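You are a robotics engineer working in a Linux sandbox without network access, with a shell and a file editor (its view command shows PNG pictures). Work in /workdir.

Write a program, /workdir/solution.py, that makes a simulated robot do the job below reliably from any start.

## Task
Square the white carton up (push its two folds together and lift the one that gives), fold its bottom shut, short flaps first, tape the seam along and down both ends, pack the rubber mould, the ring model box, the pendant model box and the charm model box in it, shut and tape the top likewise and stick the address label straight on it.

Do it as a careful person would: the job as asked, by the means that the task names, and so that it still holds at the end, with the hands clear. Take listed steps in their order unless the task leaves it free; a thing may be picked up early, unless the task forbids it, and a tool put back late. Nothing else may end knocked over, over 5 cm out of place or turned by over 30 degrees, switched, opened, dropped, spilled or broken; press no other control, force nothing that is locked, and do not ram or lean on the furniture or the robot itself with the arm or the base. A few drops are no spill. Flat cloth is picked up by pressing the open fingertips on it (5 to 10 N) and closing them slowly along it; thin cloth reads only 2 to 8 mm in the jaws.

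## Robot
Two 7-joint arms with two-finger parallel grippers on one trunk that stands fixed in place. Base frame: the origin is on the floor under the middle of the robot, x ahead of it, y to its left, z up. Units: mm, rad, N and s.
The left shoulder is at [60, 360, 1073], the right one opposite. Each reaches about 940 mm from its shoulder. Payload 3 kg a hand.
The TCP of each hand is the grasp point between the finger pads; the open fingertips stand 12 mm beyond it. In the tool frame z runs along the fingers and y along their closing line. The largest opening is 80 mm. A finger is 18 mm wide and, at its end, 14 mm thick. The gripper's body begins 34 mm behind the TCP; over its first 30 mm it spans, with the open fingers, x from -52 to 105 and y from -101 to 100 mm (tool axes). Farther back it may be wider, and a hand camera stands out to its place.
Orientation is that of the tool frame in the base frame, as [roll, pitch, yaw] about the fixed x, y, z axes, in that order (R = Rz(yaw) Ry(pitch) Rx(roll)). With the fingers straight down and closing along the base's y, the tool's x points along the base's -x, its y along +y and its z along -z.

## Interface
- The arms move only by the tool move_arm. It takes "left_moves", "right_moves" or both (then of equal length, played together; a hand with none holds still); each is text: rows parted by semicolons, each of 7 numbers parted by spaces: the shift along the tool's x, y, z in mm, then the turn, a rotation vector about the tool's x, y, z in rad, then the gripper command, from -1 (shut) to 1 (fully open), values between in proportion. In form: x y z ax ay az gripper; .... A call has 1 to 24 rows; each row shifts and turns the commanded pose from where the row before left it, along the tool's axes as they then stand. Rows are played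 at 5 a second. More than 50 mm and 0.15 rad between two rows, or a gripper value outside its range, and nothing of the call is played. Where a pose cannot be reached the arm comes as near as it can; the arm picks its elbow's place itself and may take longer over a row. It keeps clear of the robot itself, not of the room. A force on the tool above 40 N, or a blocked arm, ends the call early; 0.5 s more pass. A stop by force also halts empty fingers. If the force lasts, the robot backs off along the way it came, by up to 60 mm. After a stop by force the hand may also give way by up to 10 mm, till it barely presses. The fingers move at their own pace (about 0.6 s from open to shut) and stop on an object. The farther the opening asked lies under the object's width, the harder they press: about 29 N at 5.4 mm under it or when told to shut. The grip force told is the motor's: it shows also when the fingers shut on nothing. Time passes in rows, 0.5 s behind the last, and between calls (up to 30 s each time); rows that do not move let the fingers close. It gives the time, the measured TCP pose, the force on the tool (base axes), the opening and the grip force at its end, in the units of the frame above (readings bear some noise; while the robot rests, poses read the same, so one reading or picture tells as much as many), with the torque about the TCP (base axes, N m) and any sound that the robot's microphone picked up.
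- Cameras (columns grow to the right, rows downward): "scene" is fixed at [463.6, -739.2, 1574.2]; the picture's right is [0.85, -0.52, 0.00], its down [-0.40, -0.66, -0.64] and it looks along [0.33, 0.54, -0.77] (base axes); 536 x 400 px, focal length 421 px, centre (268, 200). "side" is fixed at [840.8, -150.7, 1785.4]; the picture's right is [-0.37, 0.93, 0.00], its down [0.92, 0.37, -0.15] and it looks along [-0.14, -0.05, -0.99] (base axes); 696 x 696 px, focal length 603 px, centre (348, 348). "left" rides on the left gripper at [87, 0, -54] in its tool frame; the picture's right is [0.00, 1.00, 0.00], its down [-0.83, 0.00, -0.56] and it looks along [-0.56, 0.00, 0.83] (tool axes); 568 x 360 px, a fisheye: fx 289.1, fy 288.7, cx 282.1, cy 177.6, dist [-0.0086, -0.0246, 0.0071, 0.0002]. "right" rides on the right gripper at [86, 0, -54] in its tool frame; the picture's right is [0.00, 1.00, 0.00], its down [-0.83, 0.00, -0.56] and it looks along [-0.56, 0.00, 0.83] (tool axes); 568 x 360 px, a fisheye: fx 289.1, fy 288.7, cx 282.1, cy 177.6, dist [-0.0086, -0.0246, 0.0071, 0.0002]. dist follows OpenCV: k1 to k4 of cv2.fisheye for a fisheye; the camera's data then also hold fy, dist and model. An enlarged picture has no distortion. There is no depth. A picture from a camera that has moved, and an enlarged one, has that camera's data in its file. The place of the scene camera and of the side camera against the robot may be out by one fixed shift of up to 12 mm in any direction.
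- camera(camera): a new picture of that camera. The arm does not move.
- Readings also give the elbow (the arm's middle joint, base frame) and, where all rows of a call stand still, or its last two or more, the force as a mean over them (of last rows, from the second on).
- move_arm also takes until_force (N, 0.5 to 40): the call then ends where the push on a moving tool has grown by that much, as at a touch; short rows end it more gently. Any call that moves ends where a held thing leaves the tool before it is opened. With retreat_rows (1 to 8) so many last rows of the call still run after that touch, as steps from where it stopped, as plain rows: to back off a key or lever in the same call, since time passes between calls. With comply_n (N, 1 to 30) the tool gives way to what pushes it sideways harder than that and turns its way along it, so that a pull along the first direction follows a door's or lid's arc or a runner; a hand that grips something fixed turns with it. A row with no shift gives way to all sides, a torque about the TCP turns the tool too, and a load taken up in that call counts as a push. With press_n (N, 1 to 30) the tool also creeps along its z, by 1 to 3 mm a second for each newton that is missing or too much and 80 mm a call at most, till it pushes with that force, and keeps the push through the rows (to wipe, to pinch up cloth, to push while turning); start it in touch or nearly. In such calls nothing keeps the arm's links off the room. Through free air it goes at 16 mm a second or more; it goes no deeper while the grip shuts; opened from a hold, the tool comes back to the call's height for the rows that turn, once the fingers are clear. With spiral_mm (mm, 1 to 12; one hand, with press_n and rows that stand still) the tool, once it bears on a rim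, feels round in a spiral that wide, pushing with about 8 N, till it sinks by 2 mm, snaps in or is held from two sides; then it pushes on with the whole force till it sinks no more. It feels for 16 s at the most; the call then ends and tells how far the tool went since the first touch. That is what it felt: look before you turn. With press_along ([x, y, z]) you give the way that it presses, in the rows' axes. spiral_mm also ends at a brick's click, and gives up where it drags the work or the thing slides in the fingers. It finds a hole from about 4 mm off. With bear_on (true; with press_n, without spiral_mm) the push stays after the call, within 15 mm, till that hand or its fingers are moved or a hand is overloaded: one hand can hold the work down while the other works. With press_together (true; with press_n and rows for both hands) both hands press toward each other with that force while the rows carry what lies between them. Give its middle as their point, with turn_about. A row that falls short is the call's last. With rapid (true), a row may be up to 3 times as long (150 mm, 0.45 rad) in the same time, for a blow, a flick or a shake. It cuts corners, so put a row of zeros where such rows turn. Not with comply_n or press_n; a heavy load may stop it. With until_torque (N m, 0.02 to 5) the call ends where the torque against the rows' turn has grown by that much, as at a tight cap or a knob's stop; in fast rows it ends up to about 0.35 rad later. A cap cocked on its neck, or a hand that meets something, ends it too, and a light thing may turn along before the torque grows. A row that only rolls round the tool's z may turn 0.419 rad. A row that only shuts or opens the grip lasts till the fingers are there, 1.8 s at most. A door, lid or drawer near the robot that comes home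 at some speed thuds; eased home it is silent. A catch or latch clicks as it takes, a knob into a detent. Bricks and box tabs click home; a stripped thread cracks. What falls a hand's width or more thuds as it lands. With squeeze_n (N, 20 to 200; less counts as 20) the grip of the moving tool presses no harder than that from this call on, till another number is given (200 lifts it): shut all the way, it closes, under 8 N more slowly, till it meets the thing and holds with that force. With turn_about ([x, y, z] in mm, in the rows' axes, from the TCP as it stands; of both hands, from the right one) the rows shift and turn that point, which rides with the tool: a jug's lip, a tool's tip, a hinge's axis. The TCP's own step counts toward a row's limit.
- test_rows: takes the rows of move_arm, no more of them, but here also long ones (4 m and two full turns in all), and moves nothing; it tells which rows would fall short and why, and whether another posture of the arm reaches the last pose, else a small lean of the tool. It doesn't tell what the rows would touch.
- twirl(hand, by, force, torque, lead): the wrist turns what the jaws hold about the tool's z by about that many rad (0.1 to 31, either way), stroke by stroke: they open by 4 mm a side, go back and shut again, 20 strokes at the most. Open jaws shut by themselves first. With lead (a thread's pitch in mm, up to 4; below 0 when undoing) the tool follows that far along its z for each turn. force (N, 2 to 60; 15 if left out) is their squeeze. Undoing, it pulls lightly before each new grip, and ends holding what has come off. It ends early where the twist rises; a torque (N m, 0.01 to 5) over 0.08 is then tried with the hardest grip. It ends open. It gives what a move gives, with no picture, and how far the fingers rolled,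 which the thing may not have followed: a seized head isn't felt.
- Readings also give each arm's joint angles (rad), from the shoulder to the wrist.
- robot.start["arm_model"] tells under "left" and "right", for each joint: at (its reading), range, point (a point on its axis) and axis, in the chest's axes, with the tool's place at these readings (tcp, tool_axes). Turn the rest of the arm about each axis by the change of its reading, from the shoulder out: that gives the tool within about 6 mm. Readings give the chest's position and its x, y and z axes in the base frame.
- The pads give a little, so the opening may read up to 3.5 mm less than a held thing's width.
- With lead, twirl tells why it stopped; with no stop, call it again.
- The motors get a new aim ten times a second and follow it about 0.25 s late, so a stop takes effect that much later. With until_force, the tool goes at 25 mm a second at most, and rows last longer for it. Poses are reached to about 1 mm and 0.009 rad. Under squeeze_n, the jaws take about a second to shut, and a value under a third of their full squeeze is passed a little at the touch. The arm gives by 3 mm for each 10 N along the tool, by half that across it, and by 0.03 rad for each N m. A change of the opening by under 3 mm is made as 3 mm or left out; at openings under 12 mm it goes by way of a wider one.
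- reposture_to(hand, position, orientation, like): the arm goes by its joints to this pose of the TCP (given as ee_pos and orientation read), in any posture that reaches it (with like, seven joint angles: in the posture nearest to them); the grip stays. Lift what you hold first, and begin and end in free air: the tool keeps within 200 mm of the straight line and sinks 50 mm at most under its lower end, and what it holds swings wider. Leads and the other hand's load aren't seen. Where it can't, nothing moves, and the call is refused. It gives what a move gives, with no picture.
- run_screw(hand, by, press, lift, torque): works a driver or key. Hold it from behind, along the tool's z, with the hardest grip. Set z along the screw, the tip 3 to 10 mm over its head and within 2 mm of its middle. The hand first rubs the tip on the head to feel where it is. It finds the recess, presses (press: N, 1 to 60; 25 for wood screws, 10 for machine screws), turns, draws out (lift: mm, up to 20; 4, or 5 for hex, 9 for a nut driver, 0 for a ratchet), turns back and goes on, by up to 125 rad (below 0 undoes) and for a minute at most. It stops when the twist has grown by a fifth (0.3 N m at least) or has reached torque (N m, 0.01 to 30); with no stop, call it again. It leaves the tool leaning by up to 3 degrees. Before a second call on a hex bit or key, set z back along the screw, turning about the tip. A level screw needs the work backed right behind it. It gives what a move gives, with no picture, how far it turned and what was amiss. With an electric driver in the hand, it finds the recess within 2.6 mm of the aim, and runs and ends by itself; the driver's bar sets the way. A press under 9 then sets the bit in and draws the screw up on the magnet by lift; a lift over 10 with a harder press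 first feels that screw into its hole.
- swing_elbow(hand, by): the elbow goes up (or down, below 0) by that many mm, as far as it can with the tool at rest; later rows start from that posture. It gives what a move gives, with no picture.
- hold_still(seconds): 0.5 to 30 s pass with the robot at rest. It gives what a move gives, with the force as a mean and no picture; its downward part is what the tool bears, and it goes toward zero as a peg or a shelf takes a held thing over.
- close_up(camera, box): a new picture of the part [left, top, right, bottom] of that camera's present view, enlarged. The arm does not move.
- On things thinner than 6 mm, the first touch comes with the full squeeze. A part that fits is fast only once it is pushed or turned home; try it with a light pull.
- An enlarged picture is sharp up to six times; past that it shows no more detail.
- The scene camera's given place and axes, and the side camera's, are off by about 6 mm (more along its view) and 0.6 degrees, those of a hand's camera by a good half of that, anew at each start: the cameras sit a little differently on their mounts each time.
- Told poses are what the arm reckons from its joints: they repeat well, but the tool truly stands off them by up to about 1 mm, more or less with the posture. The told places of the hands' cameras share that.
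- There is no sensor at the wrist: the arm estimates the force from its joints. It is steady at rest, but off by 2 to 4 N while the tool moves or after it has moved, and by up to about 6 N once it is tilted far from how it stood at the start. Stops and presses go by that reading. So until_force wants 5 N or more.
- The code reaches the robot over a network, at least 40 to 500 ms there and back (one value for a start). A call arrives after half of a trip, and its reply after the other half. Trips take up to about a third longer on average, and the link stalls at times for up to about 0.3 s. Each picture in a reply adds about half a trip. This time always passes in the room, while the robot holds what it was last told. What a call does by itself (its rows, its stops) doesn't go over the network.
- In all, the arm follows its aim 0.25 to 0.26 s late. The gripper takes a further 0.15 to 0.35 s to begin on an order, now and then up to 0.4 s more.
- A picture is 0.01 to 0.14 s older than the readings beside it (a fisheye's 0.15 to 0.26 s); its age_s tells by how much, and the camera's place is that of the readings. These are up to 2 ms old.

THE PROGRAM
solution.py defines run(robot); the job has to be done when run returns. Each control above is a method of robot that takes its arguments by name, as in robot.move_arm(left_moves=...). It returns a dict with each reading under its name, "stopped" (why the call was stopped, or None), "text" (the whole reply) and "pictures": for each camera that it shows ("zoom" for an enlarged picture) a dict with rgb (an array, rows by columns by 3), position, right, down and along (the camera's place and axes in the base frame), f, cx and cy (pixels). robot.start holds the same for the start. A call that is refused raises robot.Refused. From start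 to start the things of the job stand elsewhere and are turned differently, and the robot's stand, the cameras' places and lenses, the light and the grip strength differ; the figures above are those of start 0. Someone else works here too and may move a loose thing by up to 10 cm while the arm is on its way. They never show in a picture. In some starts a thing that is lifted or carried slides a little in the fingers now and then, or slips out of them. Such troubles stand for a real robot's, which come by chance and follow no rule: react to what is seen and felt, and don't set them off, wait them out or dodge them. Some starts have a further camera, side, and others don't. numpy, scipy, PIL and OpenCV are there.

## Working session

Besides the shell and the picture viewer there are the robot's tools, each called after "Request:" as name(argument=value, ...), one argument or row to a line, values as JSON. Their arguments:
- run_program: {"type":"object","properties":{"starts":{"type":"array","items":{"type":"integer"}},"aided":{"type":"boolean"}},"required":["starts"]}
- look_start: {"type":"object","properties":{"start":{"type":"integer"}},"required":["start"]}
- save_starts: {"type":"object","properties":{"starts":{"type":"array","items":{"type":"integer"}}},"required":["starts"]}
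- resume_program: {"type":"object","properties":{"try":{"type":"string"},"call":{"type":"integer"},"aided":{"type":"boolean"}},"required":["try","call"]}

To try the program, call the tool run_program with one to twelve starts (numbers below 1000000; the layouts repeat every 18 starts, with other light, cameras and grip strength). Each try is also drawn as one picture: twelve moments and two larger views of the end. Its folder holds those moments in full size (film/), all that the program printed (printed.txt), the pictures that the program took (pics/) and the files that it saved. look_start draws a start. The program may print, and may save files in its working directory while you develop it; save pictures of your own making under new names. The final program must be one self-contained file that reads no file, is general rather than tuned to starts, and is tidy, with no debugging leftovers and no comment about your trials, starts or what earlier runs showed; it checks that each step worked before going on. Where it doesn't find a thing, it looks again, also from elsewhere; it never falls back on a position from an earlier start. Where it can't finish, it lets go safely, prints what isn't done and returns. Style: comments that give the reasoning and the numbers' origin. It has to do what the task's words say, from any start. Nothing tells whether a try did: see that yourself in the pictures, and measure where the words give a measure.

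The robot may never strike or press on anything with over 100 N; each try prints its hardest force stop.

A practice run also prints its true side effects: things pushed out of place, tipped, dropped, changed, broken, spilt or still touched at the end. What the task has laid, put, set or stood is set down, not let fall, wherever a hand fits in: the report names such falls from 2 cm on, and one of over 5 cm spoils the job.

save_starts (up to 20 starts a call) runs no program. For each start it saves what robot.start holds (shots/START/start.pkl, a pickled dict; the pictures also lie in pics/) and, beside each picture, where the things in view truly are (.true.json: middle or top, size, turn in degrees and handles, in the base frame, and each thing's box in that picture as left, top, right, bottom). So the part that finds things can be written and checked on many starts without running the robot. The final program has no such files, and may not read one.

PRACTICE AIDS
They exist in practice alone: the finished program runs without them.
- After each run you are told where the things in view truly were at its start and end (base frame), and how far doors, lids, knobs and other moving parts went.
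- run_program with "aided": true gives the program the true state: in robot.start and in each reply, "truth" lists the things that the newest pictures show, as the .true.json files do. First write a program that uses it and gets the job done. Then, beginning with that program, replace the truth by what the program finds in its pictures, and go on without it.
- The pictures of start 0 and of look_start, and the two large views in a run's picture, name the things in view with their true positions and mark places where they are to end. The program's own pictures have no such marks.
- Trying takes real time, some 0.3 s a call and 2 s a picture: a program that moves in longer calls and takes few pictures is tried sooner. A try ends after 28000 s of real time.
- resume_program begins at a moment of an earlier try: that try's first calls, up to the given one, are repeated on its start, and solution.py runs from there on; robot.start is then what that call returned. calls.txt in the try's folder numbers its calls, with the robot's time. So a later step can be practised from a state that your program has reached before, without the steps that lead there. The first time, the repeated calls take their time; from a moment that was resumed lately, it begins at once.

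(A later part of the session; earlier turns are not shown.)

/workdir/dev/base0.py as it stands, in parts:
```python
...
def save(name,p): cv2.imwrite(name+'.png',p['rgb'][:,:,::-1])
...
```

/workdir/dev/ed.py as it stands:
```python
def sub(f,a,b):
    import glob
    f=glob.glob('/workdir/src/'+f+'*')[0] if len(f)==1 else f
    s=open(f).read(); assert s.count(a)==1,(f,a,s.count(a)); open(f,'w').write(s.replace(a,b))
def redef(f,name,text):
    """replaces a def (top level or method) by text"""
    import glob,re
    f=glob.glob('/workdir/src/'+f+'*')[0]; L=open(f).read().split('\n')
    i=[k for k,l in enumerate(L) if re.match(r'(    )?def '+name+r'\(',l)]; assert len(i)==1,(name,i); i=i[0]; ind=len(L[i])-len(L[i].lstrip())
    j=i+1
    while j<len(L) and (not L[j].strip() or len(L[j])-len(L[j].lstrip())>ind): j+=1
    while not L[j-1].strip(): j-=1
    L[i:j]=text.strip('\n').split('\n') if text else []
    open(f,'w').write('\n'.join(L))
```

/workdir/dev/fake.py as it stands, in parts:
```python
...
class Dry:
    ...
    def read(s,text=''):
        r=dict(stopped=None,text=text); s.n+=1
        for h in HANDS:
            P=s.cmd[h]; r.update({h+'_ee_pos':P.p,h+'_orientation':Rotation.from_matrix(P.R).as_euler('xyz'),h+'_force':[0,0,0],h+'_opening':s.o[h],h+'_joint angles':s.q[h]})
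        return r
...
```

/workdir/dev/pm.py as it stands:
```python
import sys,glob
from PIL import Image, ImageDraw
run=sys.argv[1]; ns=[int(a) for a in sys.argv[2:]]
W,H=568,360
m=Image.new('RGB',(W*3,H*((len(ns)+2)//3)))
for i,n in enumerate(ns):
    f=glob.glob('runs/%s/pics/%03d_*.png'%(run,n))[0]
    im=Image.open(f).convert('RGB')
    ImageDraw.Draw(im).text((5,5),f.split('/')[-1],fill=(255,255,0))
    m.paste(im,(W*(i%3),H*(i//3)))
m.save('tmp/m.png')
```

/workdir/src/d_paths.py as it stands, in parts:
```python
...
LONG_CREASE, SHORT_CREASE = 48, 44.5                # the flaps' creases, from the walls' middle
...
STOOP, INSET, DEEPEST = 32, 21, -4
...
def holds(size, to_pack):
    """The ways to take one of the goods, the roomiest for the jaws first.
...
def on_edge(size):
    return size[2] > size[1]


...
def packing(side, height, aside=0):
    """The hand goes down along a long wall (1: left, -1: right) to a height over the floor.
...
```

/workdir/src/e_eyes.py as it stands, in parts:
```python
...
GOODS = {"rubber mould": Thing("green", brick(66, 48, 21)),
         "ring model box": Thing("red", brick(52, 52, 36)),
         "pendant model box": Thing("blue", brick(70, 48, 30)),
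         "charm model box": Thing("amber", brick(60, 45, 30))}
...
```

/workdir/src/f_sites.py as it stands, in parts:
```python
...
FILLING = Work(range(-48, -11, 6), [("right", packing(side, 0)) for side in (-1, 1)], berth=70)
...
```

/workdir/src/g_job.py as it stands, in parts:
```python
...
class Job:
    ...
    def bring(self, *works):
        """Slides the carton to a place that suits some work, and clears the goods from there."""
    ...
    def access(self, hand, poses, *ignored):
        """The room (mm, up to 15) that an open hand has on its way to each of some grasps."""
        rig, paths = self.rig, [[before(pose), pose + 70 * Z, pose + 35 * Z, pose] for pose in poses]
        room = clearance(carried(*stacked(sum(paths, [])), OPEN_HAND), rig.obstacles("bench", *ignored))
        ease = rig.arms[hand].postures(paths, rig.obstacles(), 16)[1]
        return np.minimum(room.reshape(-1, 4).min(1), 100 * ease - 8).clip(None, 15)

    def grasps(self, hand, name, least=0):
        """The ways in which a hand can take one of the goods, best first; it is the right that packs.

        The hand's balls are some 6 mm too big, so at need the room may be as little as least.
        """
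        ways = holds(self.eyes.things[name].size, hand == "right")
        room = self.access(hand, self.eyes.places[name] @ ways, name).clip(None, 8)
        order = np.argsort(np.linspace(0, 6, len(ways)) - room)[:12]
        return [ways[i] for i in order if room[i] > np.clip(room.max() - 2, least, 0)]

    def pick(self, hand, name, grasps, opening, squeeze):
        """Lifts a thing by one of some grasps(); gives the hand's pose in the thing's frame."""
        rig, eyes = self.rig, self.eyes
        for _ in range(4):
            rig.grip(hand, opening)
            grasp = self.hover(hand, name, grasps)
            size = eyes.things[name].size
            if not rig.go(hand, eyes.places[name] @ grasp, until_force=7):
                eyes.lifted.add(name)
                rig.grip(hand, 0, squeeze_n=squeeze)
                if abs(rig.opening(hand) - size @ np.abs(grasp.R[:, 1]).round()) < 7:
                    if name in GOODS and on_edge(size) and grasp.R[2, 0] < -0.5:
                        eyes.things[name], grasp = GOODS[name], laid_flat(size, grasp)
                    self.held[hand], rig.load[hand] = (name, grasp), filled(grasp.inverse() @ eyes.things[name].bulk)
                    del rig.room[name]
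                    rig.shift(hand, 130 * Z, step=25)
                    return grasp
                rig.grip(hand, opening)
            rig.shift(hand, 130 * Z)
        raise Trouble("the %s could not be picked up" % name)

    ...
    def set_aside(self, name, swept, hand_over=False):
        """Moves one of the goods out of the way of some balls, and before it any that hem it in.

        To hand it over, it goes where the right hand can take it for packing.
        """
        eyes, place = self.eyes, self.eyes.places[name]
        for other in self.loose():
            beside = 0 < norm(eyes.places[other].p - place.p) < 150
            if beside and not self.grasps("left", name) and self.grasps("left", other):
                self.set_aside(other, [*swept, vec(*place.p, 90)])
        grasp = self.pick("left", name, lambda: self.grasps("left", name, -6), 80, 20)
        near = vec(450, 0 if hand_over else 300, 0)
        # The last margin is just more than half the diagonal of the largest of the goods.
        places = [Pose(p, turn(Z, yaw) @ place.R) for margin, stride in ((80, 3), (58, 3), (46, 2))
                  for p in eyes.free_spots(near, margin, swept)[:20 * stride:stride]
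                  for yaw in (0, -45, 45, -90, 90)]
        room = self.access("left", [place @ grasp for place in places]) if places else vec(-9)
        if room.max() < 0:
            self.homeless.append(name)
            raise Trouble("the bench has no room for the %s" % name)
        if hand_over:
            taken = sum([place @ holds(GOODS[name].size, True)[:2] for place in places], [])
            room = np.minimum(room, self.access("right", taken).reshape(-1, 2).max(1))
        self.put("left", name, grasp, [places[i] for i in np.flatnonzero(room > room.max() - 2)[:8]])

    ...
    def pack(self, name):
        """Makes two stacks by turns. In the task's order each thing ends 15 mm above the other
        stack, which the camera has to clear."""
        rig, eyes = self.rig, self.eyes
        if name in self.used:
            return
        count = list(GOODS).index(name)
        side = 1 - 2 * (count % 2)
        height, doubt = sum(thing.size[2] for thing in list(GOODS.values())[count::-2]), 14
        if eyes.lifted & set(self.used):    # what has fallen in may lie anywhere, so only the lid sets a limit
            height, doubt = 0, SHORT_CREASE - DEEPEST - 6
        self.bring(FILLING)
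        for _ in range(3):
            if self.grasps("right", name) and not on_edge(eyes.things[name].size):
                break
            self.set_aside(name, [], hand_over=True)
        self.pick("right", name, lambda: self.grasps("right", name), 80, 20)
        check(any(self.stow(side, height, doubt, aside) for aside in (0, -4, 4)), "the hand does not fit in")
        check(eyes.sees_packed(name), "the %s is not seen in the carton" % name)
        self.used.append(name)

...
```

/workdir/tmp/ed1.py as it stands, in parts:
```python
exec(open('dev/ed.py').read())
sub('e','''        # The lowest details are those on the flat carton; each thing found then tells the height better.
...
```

View /workdir/tmp/m.png

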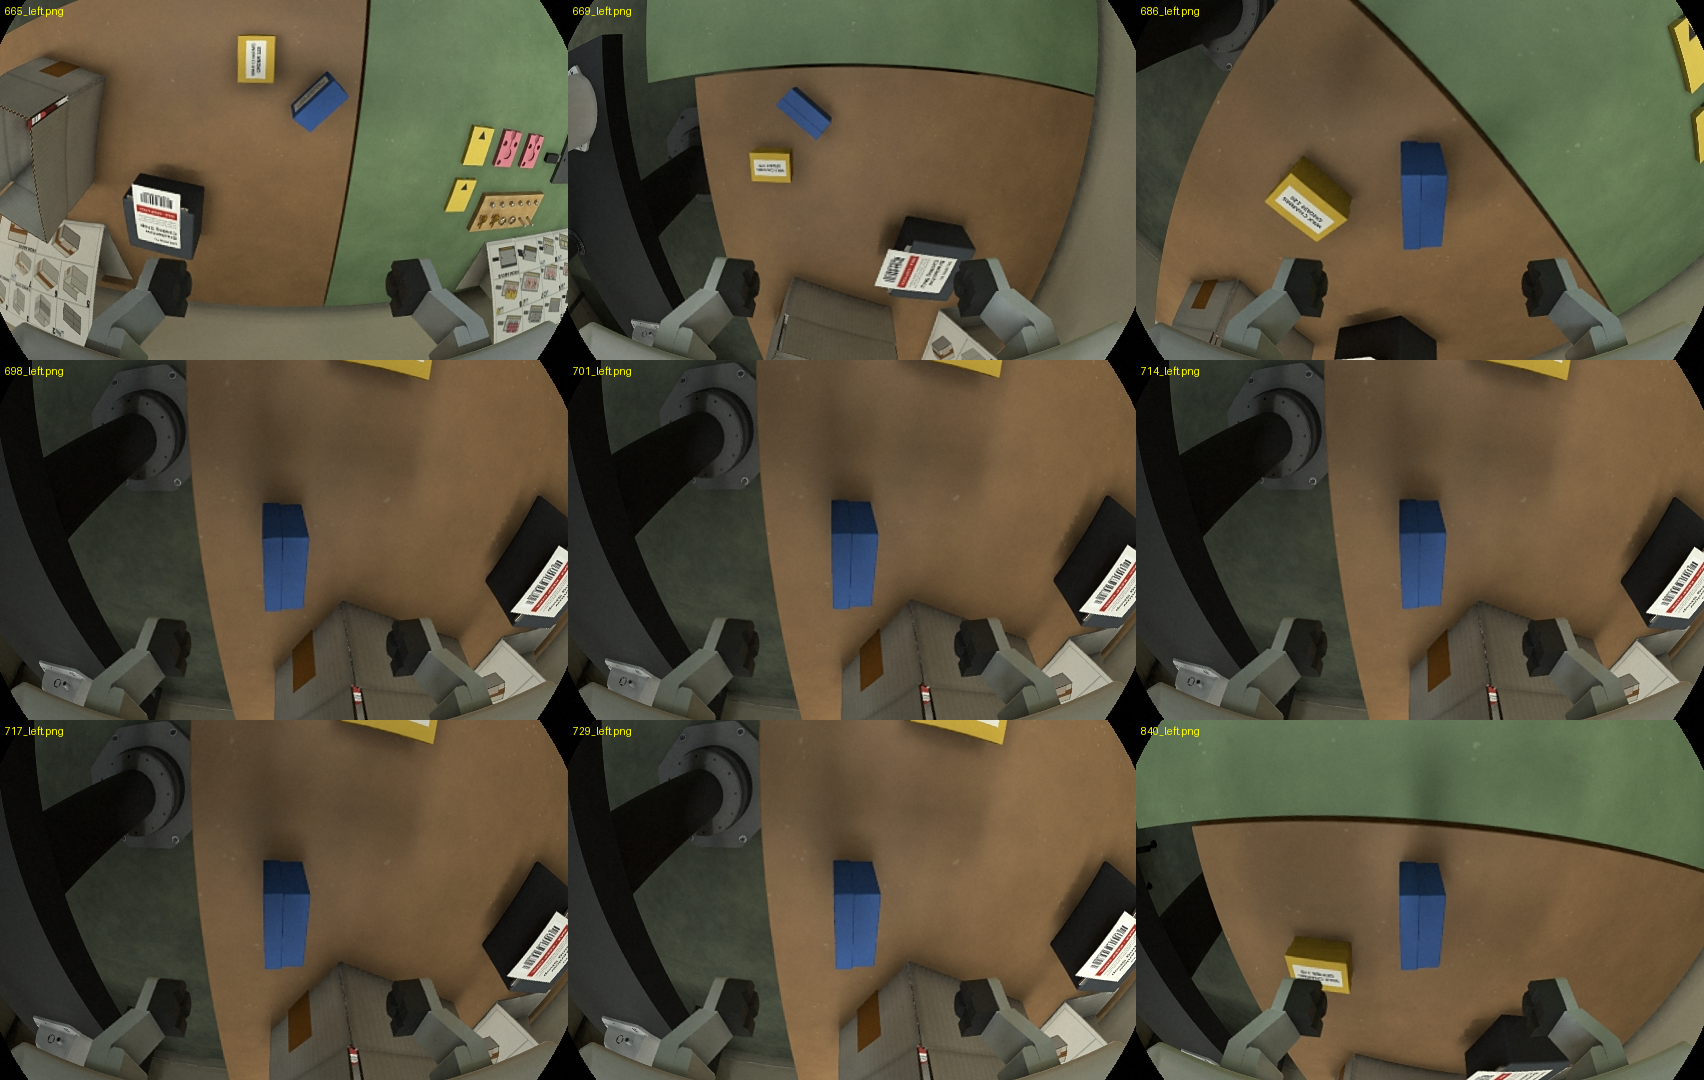

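```bash
cd /workdir && cp -r src bak/src_c16a && python3 - <<'E'
exec(open('dev/ed.py').read())
sub('g','''        ways = holds(self.eyes.things[name].size, hand == "right")
        room = self.access(hand, self.eyes.places[name] @ ways, name).clip(None, 8)
''','''        size = self.eyes.things[name].size
        ways = holds(size, hand == "right")
        room = self.access(hand, self.eyes.places[name] @ ways, name).clip(None, 8)
        if on_edge(size) and room[:2].max() > 0:        # the two that can lay it flat
            ways, room = ways[:2], room[:2]
''')
sub('g','''        To hand it over, it goes where the right hand can take it for packing.
''','''        To hand it over, it goes where the right hand can take it for packing, or the left one lay it flat first.
''')
sub('g','''            taken = sum([place @ holds(GOODS[name].size, True)[:2] for place in places], [])
            room = np.minimum(room, self.access("right", taken).reshape(-1, 2).max(1))
''','''            size = eyes.things[name].size
            taker = "left" if on_edge(size) else "right"
            taken = sum([place @ holds(size, taker == "right")[:2] for place in places], [])
            room = np.minimum(room, self.access(taker, taken).reshape(-1, 2).max(1))
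''')
sub('g','''        if eyes.lifted & set(self.used):    # what has fallen in may lie anywhere, so only the lid sets a limit
            height, doubt = 0, SHORT_CREASE - DEEPEST - 6
        self.bring(FILLING)
''','''        self.bring(FILLING)
''')
sub('g','''            self.set_aside(name, [], hand_over=True)
        self.pick(''','''            self.set_aside(name, [], hand_over=True)
        # With something fallen in or on edge the stacks' heights are not known, and only the lid sets a limit.
        if any(each in eyes.lifted or on_edge(eyes.things[each].size) for each in [*self.used, name]):
            height, doubt = 0, SHORT_CREASE - DEEPEST - 6
        self.pick(''')
E
ls runs/107_start103/pics | grep png | sort -n | awk -F_ '$1>230' | tr '\n' ' ' | cut -c1-1500
```

```text
231_left.png 234_left.png 237_left.png 240_left.png 244_left.png 250_right.png 260_right.png 271_left.png 272_right.png 284_left.png 285_right.png 301_left.png 302_right.png 312_left.png 313_right.png 321_right.png 333_right.png 336_right.png 343_left.png 346_left.png 349_left.png 352_left.png 355_left.png 363_right.png 371_left.png 374_left.png 377_left.png 380_left.png 383_left.png 391_right.png 398_left.png 401_left.png 404_left.png 407_left.png 411_left.png 418_right.png 425_left.png 428_left.png 431_left.png 434_left.png 438_left.png 445_right.png 452_left.png 455_left.png 458_left.png 462_left.png 465_left.png 472_right.png 479_left.png 482_left.png 486_left.png 489_left.png 492_left.png 499_right.png 506_left.png 509_left.png 512_left.png 515_left.png 518_left.png 
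```

View /workdir/runs/107_start103/film.png

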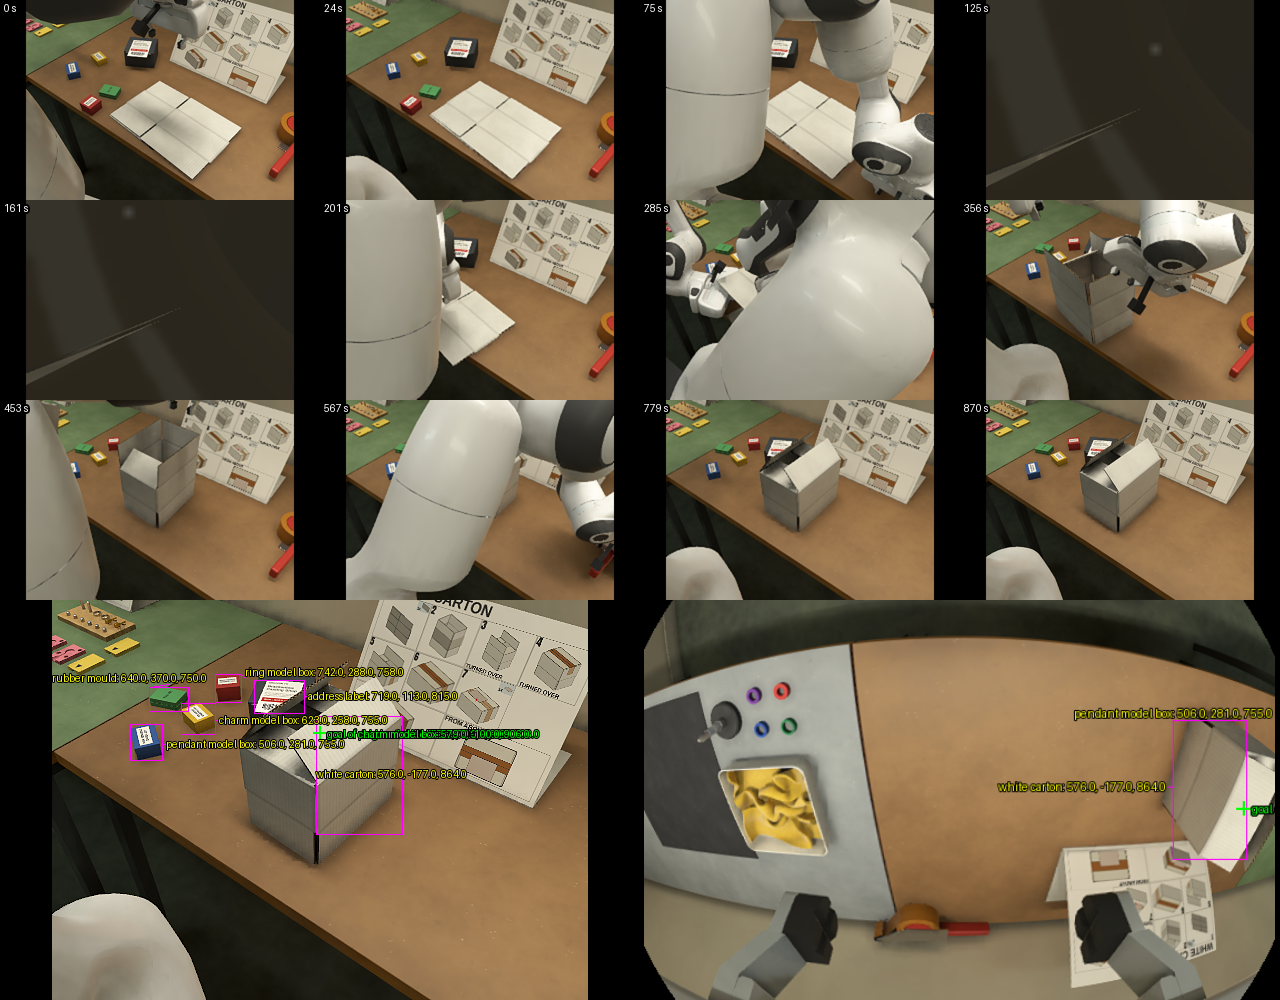

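```bash
cd /workdir && cat dev/dbg.py | head -120; ls runs | grep ^106; for d in runs/106_*; do echo $d; grep -a "Trouble\|Done\|Not done" $d/printed.txt | cut -c1-110 | uniq -c | head -8; done
```

```text
# ---- development hooks (never part of the final program)
import builtins, pickle, time, traceback
np.set_printoptions(suppress=True,linewidth=200,precision=2)
def print(*a):
    with open('log.txt','a') as f: builtins.print(*a,file=f)
DBG={'n':0,'truth':{},'hop':False}
_note=Rig.note
def note(s,r):
    _note(s,r)
    if r.get('heard'): print('   heard',r['heard'])
    if r['stopped'] and 'as was asked' not in r['stopped']: print('   STOP',r['stopped'][:150])
    for k,v in r.items():
        if 'out of reach' in k: print('   !',k,v)
Rig.note=note
_hop=Rig.hop
def hop(s,h,q):
    was=s.joints(h); t=s.reading['time']; d=np.abs(q-s.joints(h)).max(); ok=_hop(s,h,q); e=np.abs(q-s.joints(h)).max()
    if not ok or e>0.3 or DBG['hop'] or s.reading['time']-t>6: print('   hop',h,ok,'d%.2f err %.2f %.1fs'%(d,e,s.reading['time']-t),q,was,s.reading['text'][:s.reading['text'].find('time')][:200] if s.reading['time']-t>6 else '')
    return ok
Rig.hop=hop
_init=Rig.__init__
def init(s,robot):
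    if 'arm_model' not in robot.start:
        r=robot.hold_still(seconds=0.5); pics=robot.start.get('pictures'); robot.start.update(r); robot.start.update(ARM); robot.start['pictures']=pics
    _init(s,robot); DBG['rig']=s
    for h in HANDS:
        if s.reading[h+'_finger_force']>15: s.jaws[h]=0
Rig.__init__=init
def st(tag,hs=HANDS):
    s=DBG['rig']; print(tag,'t=%.0f'%s.reading['time'],' | '.join('%s p%s F%s o%.1f'%(h[0],s.pose(h).p.round(1),s.force(h),s.opening(h)) for h in hs))
def tr(tag='',more=(),T=None):
    T={t['name']:t for t in (T or DBG['rig'].reading.get('truth') or [])}; DBG['truth'].update(T); o=[]
    for n,t in sorted(T.items()):
        if 'now' in t and 'carton' in n:
            if abs(t['now'])>.5 and 'back wall' not in n and not ('right wall' in n and 'white carton left wall' in T): o.append(''.join(w[0] for w in n.replace('back','K').split()[2:])+'=%g'%(round(t['now'],1 if 'wall' in n else 0)+0))
        elif n=='white carton' or any(m in n for m in more): o.append('%s %s y%s t%s'%(n.split()[-1 if n=='white carton' else 0],[int(x) for x in t.get('centre',t.get('top'))],t['yaw'],t.get('tilt')))
    print('  T',tag,' '.join(o)); return DBG['truth']
def dproj(c,P):
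    d=np.asarray(P,float)-c['position']; x,y,z=d@c['right'],d@c['down'],d@c['along']
    if c.get('model')=='fisheye':
        r=np.hypot(x,y)+1e-9; t=np.arctan2(r,z)
        return np.stack([c['cx']+c['f']*t*x/r,c['cy']+c['fy']*t*y/r],-1)
    return np.stack([c['cx']+c['f']*x/z,c['cy']+c['f']*y/z],-1)
def snap(cam,name=None,P=None,rad=220,more=()):
    robot=DBG['rig'].robot; r=robot.camera(camera=cam); p=r['pictures'][cam]; T=r.get('truth')
    if P is not None:
        uv=dproj(p,P); k=rad/norm(P-p['position'])*p['f']; H,W=p['rgb'].shape[:2]
        try: p=robot.close_up(camera=cam,box=[int(max(0,uv[0]-k)),int(max(0,uv[1]-k)),int(min(W,uv[0]+k)),int(min(H,uv[1]+k))])['pictures']['zoom']
        except Exception as e: print('zoom',e)
    if name:
        im=p['rgb'][:,:,::-1]; DBG['n']+=1; name='v%02d_%s'%(DBG['n'],name)
        cv2.imwrite(name+'.png',im[::-1,::-1] if cam in HANDS else im); pickle.dump(dict(p,poses={h:(DBG['rig'].pose(h).p,DBG['rig'].pose(h).R) for h in HANDS},truth=T),open(name+'.pkl','wb'))
    return tr(name or '',more,T) if T else None
def campose(pos,target,right):
    al=unit(target-pos); r=unit(right-al*(right@al)); R=np.column_stack([r,np.cross(al,r),al])@np.array([[0,1,0],[-0.828,0,-0.561],[-0.561,0,0.828]])
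    R=Rotation.from_matrix(R).as_matrix(); return Pose(pos-R@[86.5,0,-54],R)
def truecarton(up):
    T=DBG['truth']; c=vec(*T['white carton']['centre']); a=T['white carton']['yaw']; u=turn(Z,a)@X; w=np.cross(Z,u)*-up
    th=[t['now'] for n,t in T.items() if n.endswith(('left wall','right wall'))]; th=th[0] if th else 90
    m=c+76.75*(u*cos(th)+w*sin(th)); return spot(m[0],m[1],740,wrap(a+30,180)-30)
CONSTS=[OPEN,SHUT,ERECTING,FLIPPING,FILLING,ADDRESSING,*SEALING]
def plain(o):
    if isinstance(o,Pose): return ('@P',o.p,o.R)
    if isinstance(o,Thing): return ('@G',(o.colour,o.shape,o.bulk,o.detail),0)
    for i,w in enumerate(CONSTS):
        if o is w: return ('@C',i,0)
    if isinstance(o,tuple): return ('@T',[plain(v) for v in o],0)
    if isinstance(o,dict): return {k:plain(v) for k,v in o.items()}
    if isinstance(o,list): return [plain(v) for v in o]
    return o
def unplain(o):
    if isinstance(o,tuple) and len(o)==3 and isinstance(o[0],str) and o[0]=='@G': return Thing(*o[1])
    if isinstance(o,tuple) and len(o)==3 and isinstance(o[0],str) and o[0]=='@P': return Pose(o[1],o[2])
    if isinstance(o,tuple) and len(o)==3 and isinstance(o[0],str): return CONSTS[o[1]] if o[0]=='@C' else tuple(unplain(o[1]))
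    if isinstance(o,dict): return {k:unplain(v) for k,v in o.items()}
    if isinstance(o,list): return [unplain(v) for v in o]
    return o
SKIP={'robot','arms','reading','rig','eyes','planner','steps'}
def parts(job): return dict(job=job,rig=job.rig,eyes=job.eyes)
class Counted:
    def __init__(s,robot,n): s._r=robot; s.n=n; s.start=robot.start; s.Refused=robot.Refused
    def __getattr__(s,k):
        f=getattr(s._r,k)
        def g(**a):
            r=f(**a); s.n+=1; return r
        return g
_site=Planner.site
def site(s,*a):
    t=time.time(); w,r=_site(s,*a); print('  site',r.p.round(),round(r.yaw),'same' if r is a[0] else '',w.onward,'%.0fs'%(time.time()-t)); return w,r
Planner.site=site
_shoot=Eyes.shoot
def shoot(s,h):
    r=s.rig.robot; got={}
    class R:
        def camera(_,**k): got.update(r.camera(**k)); return got
    s.rig.robot=R()
    try: p=_shoot(s,h)
    finally: s.rig.robot=r
    T=got.get('truth') or []; DBG['truth'].update({t['name']:t for t in T}); DBG['last']=T
    for hand,(n,g) in DBG['job'].held.items():
        for t in T:
            if t['name'].endswith(n):
                b=THINGS[n].bulk.reshape(-1,3); print('  INHAND',n.split()[0],((s.rig.pose(hand)@g.inverse()).inverse()@vec(*t['centre'])-(b.min(0)+b.max(0))/2).round())
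    if KEEP: pickle.dump(dict(got['pictures'][h],hand=h,truth=T,reading={k:v for k,v in s.rig.reading.items() if k not in('pictures','truth')},eyes=plain({k:v for k,v in vars(s).items() if k not in SKIP}),room=s.rig.room,load=s.rig.load),open('shot_%04d.pkl'%r.n,'wb'))
    return p
Eyes.shoot=shoot
_fit=fit; SH=[]
def fit(*a):
    r=_fit(*a); SH.append(int(100*r[1])); return r
_rec=Eyes.recognise
def recognise(s,n,*a,**k):
    SH.clear(); was=s.places.get(n); r=_rec(s,n,*a,**k); t=DBG['truth'].get({'carton':'white carton'}.get(n,n))
    if 'leaflet' in s.rig.room and len(a[0])<8 or r is None: print('  see',n.split()[0],'#%d'%s.rig.robot.n,r and '%s %.1f'%(r.p.round(1),r.yaw),'moved %.1f %.1f'%tuple(r.gap(was)*(1,57.3)) if r and was else '','q%d/%d'%(max(SH+[0]),len(SH)),*(('sk%.1f'%s.skew,s.upper.round(),truestate()) if n=='carton' and s.skew else ()),'true %s %s'%(t['centre'],t['yaw']) if t and n!='carton' else '')
    return r
Eyes.recognise=recognise
KEEP=True; UNTIL=99
def after(job): pass
def run(robot):
    import base64,zlib
    ck=pickle.loads(zlib.decompress(base64.b64decode(CK))) if CK else dict(i=0,n=0,state={})
106_start48
106_start50
106_start51
106_start53
106_start55
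106_start56
106_start58
106_start60
runs/106_start48
runs/106_start50
runs/106_start51
runs/106_start53
runs/106_start55
runs/106_start56
runs/106_start58
runs/106_start60
```

```bash
cd /workdir && sed -n 120,200p dev/dbg.py; cat dev/inject.py; cat dev/mk.sh dev/sum.sh; for d in runs/106_*; do echo $d; grep -a "see gun" $d/log.txt | cut -c1-100 | tail -2; done
```

```text
    ck=pickle.loads(zlib.decompress(base64.b64decode(CK))) if CK else dict(i=0,n=0,state={})
    robot=Counted(robot,ck['n'])
    try:
        job=Job(robot); DBG['job']=job
        for k,v in ck['state'].items(): vars(parts(job)[k]).update(unplain(v))
        for i,(name,step) in list(enumerate(job.steps))[ck['i']:UNTIL]:
            t=time.time(); print('==',i,name,'#%d'%robot.n,'t=%.0f'%job.rig.reading['time']); DBG['oops']=0
            if not job.attempt(step): job.leave_off(); print('GAVE UP',name); return
            pickle.dump(dict(i=i+1,n=robot.n,state={k:plain({a:b for a,b in vars(o).items() if a not in SKIP}) for k,o in parts(job).items()}),open('ck_%02d.pkl'%(i+1),'wb'))
        UNTIL<99 or job.leave_off(); after(job); print('DONE #%d'%robot.n,'t=%.0f'%job.rig.reading['time'])
    except Enough: print('ENOUGH')
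    except Exception: print('#%d'%robot.n,''.join(l for l in traceback.format_exc().splitlines(True) if '^^' not in l and 'File' not in l)[-900:]); st('fail'); snap('scene','fail',DBG['job'].eyes.places['carton'].p if 'carton' in DBG['job'].eyes.places else None,350)

def truestate():
    T={t['name']:t for t in DBG.get('last',[])}; W={n.split()[2]:t for n,t in T.items() if n.endswith(' wall')}
    if not T: return ''
    if 'white carton' in T: W['front']=T['white carton']
    c=[(vec(*W[a]['centre'])+W[b]['centre'])/2 for a,b in (('left','right'),('front','back')) if a in W and b in W]
    return 'TRUE %s y%s sk%s %s'%((np.mean(c,0).round(1) if c else None),T.get('white carton',{}).get('yaw'),[t['now'] for n,t in W.items() if n in('left','right')][:1],' '.join(''.join(w[0] for w in n.replace('back','K').split()[2:4])+str(round(t['now'])) for n,t in sorted(T.items()) if n.endswith('flap') and abs(t['now'])>.9))

def gr(tag):
    rig=DBG['rig']; c=DBG['job'].carton; f=lambda P:c.inverse()@P@GUN_GRIP.inverse(); a,m=f(rig.aim['right']),f(rig.pose('right'))
    print(tag,'aim',(a.p-LID*Z).round(),'dev',(m.p-a.p).round(1),'sw %.0f'%np.degrees(np.arctan2(-m.R[0,0],-m.R[2,0])),'F',(rig.force('right')@c.R).round(1),'o%.1f'%rig.opening('right'),'L',(rig.force('left')@c.R).round())

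class Enough(BaseException): pass
OOPS=3
def oops():
    import sys
    job=DBG['job']; print('OOPS #%d'%job.rig.robot.n,sys.exc_info()[0].__name__,'/'.join('%s'%f.name for f in traceback.extract_tb(sys.exc_info()[2])[1:])); st('fail')
    snap('scene','fail',job.eyes.places['carton'].p if 'carton' in job.eyes.places else None,350); DBG['oops']+=1
    if DBG['oops']>=OOPS: raise Enough

import sys
_move=Rig.move
def move(s,paths,*a,**k):
    r=_move(s,paths,*a,**k); f=sys._getframe(1); chain=[]
    while f: chain.append(f.f_code.co_name); f=f.f_back
    who=[c for c in chain if c not in('go','shift','move')]
    if 'grip' in who[:1] and 'pick' not in who[:2]: return r
    if 'draw_tape' in who and 'travel' not in who and list(paths)==['right']: gr(who[0])
    elif 'travel' not in who and 'hover' not in who: st('  .'+'<'.join(who[:1+(who[0] in('bear','touch','grip'))])+'!'*bool(r),list(paths))
    return r
Rig.move=move
_smooth=Job.smooth_label
def smooth(s):
    _smooth(s); g=s.carton@LABEL; print('  goal',g.p,g.yaw); snap('right','res',None,0,['address'])
Job.smooth_label=smooth
_aside=Job.set_aside
def aside(s,n,sw,hand_over=False): print('  aside',n,hand_over); return _aside(s,n,sw,hand_over)
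Job.set_aside=aside
_taped=Eyes.taped
def taped(s,end,p):
    r=_taped(s,end,p); pts=np.linspace(vec(OUTER[0]*end,0,LID-4),vec(OUTER[0]*end,0,LID-96),47)+vec(0,-45,45)[:,None,None]*Y
    w=sample(p.shade,p.project(s.places['carton']@pts))@vec(0,1,-1)/1.5; print('  TAPED #%d'%s.rig.robot.n,end,r,''.join('#' if x>.35 else '.' for x in w[0]-w[1:].mean(0))); return r
Eyes.taped=taped

_attempt=Job.attempt
def attempt(s,step):
    global print
    def pr(*a):
        _print(*a)
        if a[0]=='Trouble:': oops()
    print=pr
    try: return _attempt(s,step)
    finally: print=_print
_print=print; Job.attempt=attempt
OOPS=5
_hop2=Rig.hop
def hop2(s,h,q):
    ok=_hop2(s,h,q); job=DBG['job']
    if ok and h in job.held and job.strips:
        if 'plan' not in DBG:
            g=np.random.default_rng(int(job.eyes.top*1e4)%9973); DBG['plan']={list(GOODS)[g.integers(4)]:g.integers(1,9),'gun':g.integers(5,12)}; print('  PLAN',DBG['plan'])
        n=job.held[h][0]
        if n in DBG['plan']:
            DBG['plan'][n]-=1
            if DBG['plan'][n]==0:
                st('  INJECT '+n,[h]); s.grip(h,80); s.go(h,s.aim[h],rest=3); s.grip(h,0); raise Trouble('injected drop of '+n)
    return ok
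Rig.hop=hop2
#!/bin/bash
# usage: mk.sh [run-prefix step]  -> builds solution.py with debug hooks (dev/e1.py may override); prints the call to resume from
cd /workdir; cat src/*.py dev/armdata.py dev/dbg.py dev/e1.py > solution.py
python3 - "$@" <<'P' 
import sys,glob,pickle,zlib,base64
ck=None
if len(sys.argv)>2:
    f=glob.glob(f'runs/{sys.argv[1]}*/ck_{int(sys.argv[2]):02d}.pkl'); f=sorted(f,key=len)[0]; raw=open(f,'rb').read(); ck=base64.b64encode(zlib.compress(raw)).decode(); print(f,'call',pickle.loads(raw)['n'])
open('solution.py','a').write('\nCK=%r\n'%ck)
P
python3 -m py_compile solution.py
#!/bin/bash
# usage: sum.sh run -> steps reached, troubles and surprises of each start
cd /workdir; for d in runs/$1*; do echo "# $d $(grep '^==' $d/log.txt | tail -1)"; awk '/^==/{s=$2} /^Trouble|^OOPS|STOP|DONE|GAVE|ENOUGH|Traceback|thud|   ! /{print s": "$0} /see .* None/{print s": "$0} /moved/{for(i=1;i<NF;i++) if($i=="moved" && ($(i+1)>18||$(i+2)>6)) print s": "$0}' $d/log.txt | cut -c1-${CUT:-150} | head -${HEAD:-14}; done; date
runs/106_start48
  see gun #929 [ 738.  -112.8  740. ] -66.0 moved 6.2 0.7 q80/9 
  see gun #943 [ 744.2 -111.9  740. ] -65.5 moved 6.3 0.5 q80/9 
runs/106_start50
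  see gun #1058 None  q42/9 
  see gun #1062 [ 238.  -170.8  739.9] 73.1 moved 7.2 0.5 q76/9 
runs/106_start51
  see gun #909 None  q51/9 
  see gun #913 [ 691.9 -309.6  740.2] 35.3 moved 275.1 40.4 q76/9 
runs/106_start53
  see gun #1051 None  q36/9 
  see gun #1069 [ 897.1 -210.7  739.9] -84.7 moved 8.3 2.6 q69/9 
runs/106_start55
  see gun #957 None  q55/9 
  see gun #961 [ 594.7 -290.6  740.3] -58.2 moved 376.4 74.0 q88/4 
runs/106_start56
  see gun #771 [ 624.1 -586.7  739.7] 36.9 moved 2.1 0.2 q93/1 
  see gun #786 [ 623.4 -585.5  739.7] 36.5 moved 1.4 0.4 q95/1 
runs/106_start58
  see gun #727 [ 531.6 -561.1  740.1] -5.5 moved 0.4 0.2 q92/1 
  see gun #800 [ 516.  -606.9  740.1] 1.9 moved 48.3 7.4 q78/9 
runs/106_start60
  see gun #705 [ 620.3 -664.7  740.1] 33.3 moved 0.5 0.7 q94/1 
  see gun #772 [ 500.5 -400.4  740.1] -1.5 moved 290.1 34.7 q93/2 
```

```bash
cd /workdir && python3 - <<'E'
import pickle,numpy as np
from PIL import Image, ImageDraw
L=[(48,943),(50,1062),(51,913),(53,1069),(55,961),(58,800),(60,772)]
m=Image.new('RGB',(568*3,360*3))
for i,(s,n) in enumerate(L):
    p=pickle.load(open('runs/106_start%d/shot_%04d.pkl'%(s,n),'rb'))
    im=Image.fromarray(p['rgb']); ImageDraw.Draw(im).text((5,5),str(s),fill=(255,255,0))
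    m.paste(im,(568*(i%3),360*(i//3)))
m.paste(Image.open('runs/107_start103/pics/336_right.png'),(568,720))
m.save('tmp/m.png')
E
CUT=110 HEAD=9 dev/sum.sh 106 | grep -v "see " | head -70
```

```text
# runs/106_start48 == 11 tape the top #817 t=1591
6:    heard thud
6: Trouble: injected drop of rubber mould
6: OOPS #439 Trouble <lambda>/pack/aside/set_aside/put/travel/assume/hop2
6:    STOP stopped in row 4 (right hand): the held thing left the tool; the commanded pose is now the measured
6: Trouble: stopped in row 4 (right hand): the held thing left the tool; the commanded pose is now the measure
6: OOPS #530 Trouble <lambda>/pack/pick/shift/go/move/move
11: Trouble: injected drop of gun
# runs/106_start50 == 11 tape the top #806 t=1517
4:    STOP stopped in row 5 (right hand): the held thing left the tool; the commanded pose is now the measured
4: Trouble: stopped in row 5 (right hand): the held thing left the tool; the commanded pose is now the measure
4: OOPS #291 Trouble <lambda>/tape/pick/shift/go/move/move
9:    heard thud, thud
9: Trouble: injected drop of charm model box
9: OOPS #709 Trouble <lambda>/pack/<genexpr>/stow/travel/assume/hop2
11:    heard thud
11: Trouble: injected drop of gun
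11: OOPS #823 Trouble <lambda>/tape/travel/assume/hop2
# runs/106_start51 == 12 stick the label on #947 t=1665
0: Trouble: the carton was not found
0: OOPS #37 Trouble survey/furnish
7:    heard thud
7: Trouble: injected drop of ring model box
7: OOPS #583 Trouble <lambda>/pack/<genexpr>/stow/look/travel/assume/hop2
# runs/106_start53 == 11 tape the top #790 t=1504
8:    STOP stopped in row 23 (left hand): the force on the tool passed its limit at 40 N (the readings are fro
11:    heard thud
11: Trouble: injected drop of gun
11: OOPS #808 Trouble <lambda>/tape/travel/assume/hop2
# runs/106_start55 == 12 stick the label on #995 t=1792
6:    STOP stopped in row 6 (left hand): the held thing left the tool; the commanded pose is now the measured 
6: Trouble: stopped in row 6 (left hand): the held thing left the tool; the commanded pose is now the measured
6: OOPS #452 Trouble <lambda>/pack/aside/set_aside/pick/shift/go/move/move
6:    heard thud
6: Trouble: injected drop of rubber mould
6: OOPS #509 Trouble <lambda>/pack/aside/set_aside/put/travel/assume/hop2
6: Trouble: the rubber mould could not be picked up
# runs/106_start56 == 12 stick the label on #813 t=1418
8: Trouble: injected drop of pendant model box
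8: OOPS #515 Trouble <lambda>/pack/<genexpr>/stow/look/travel/assume/hop2
12: DONE #889 t=1533
# runs/106_start58 == 12 stick the label on #830 t=1475
11:    heard thud
11: Trouble: injected drop of gun
11: OOPS #783 Trouble <lambda>/tape/put/travel/assume/hop2
12: DONE #908 t=1594
# runs/106_start60 == 12 stick the label on #803 t=1634
11:    heard thud
11: Trouble: injected drop of gun
11: OOPS #756 Trouble <lambda>/tape/put/travel/assume/hop2
12: DONE #880 t=1764
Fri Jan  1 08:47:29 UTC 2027
```

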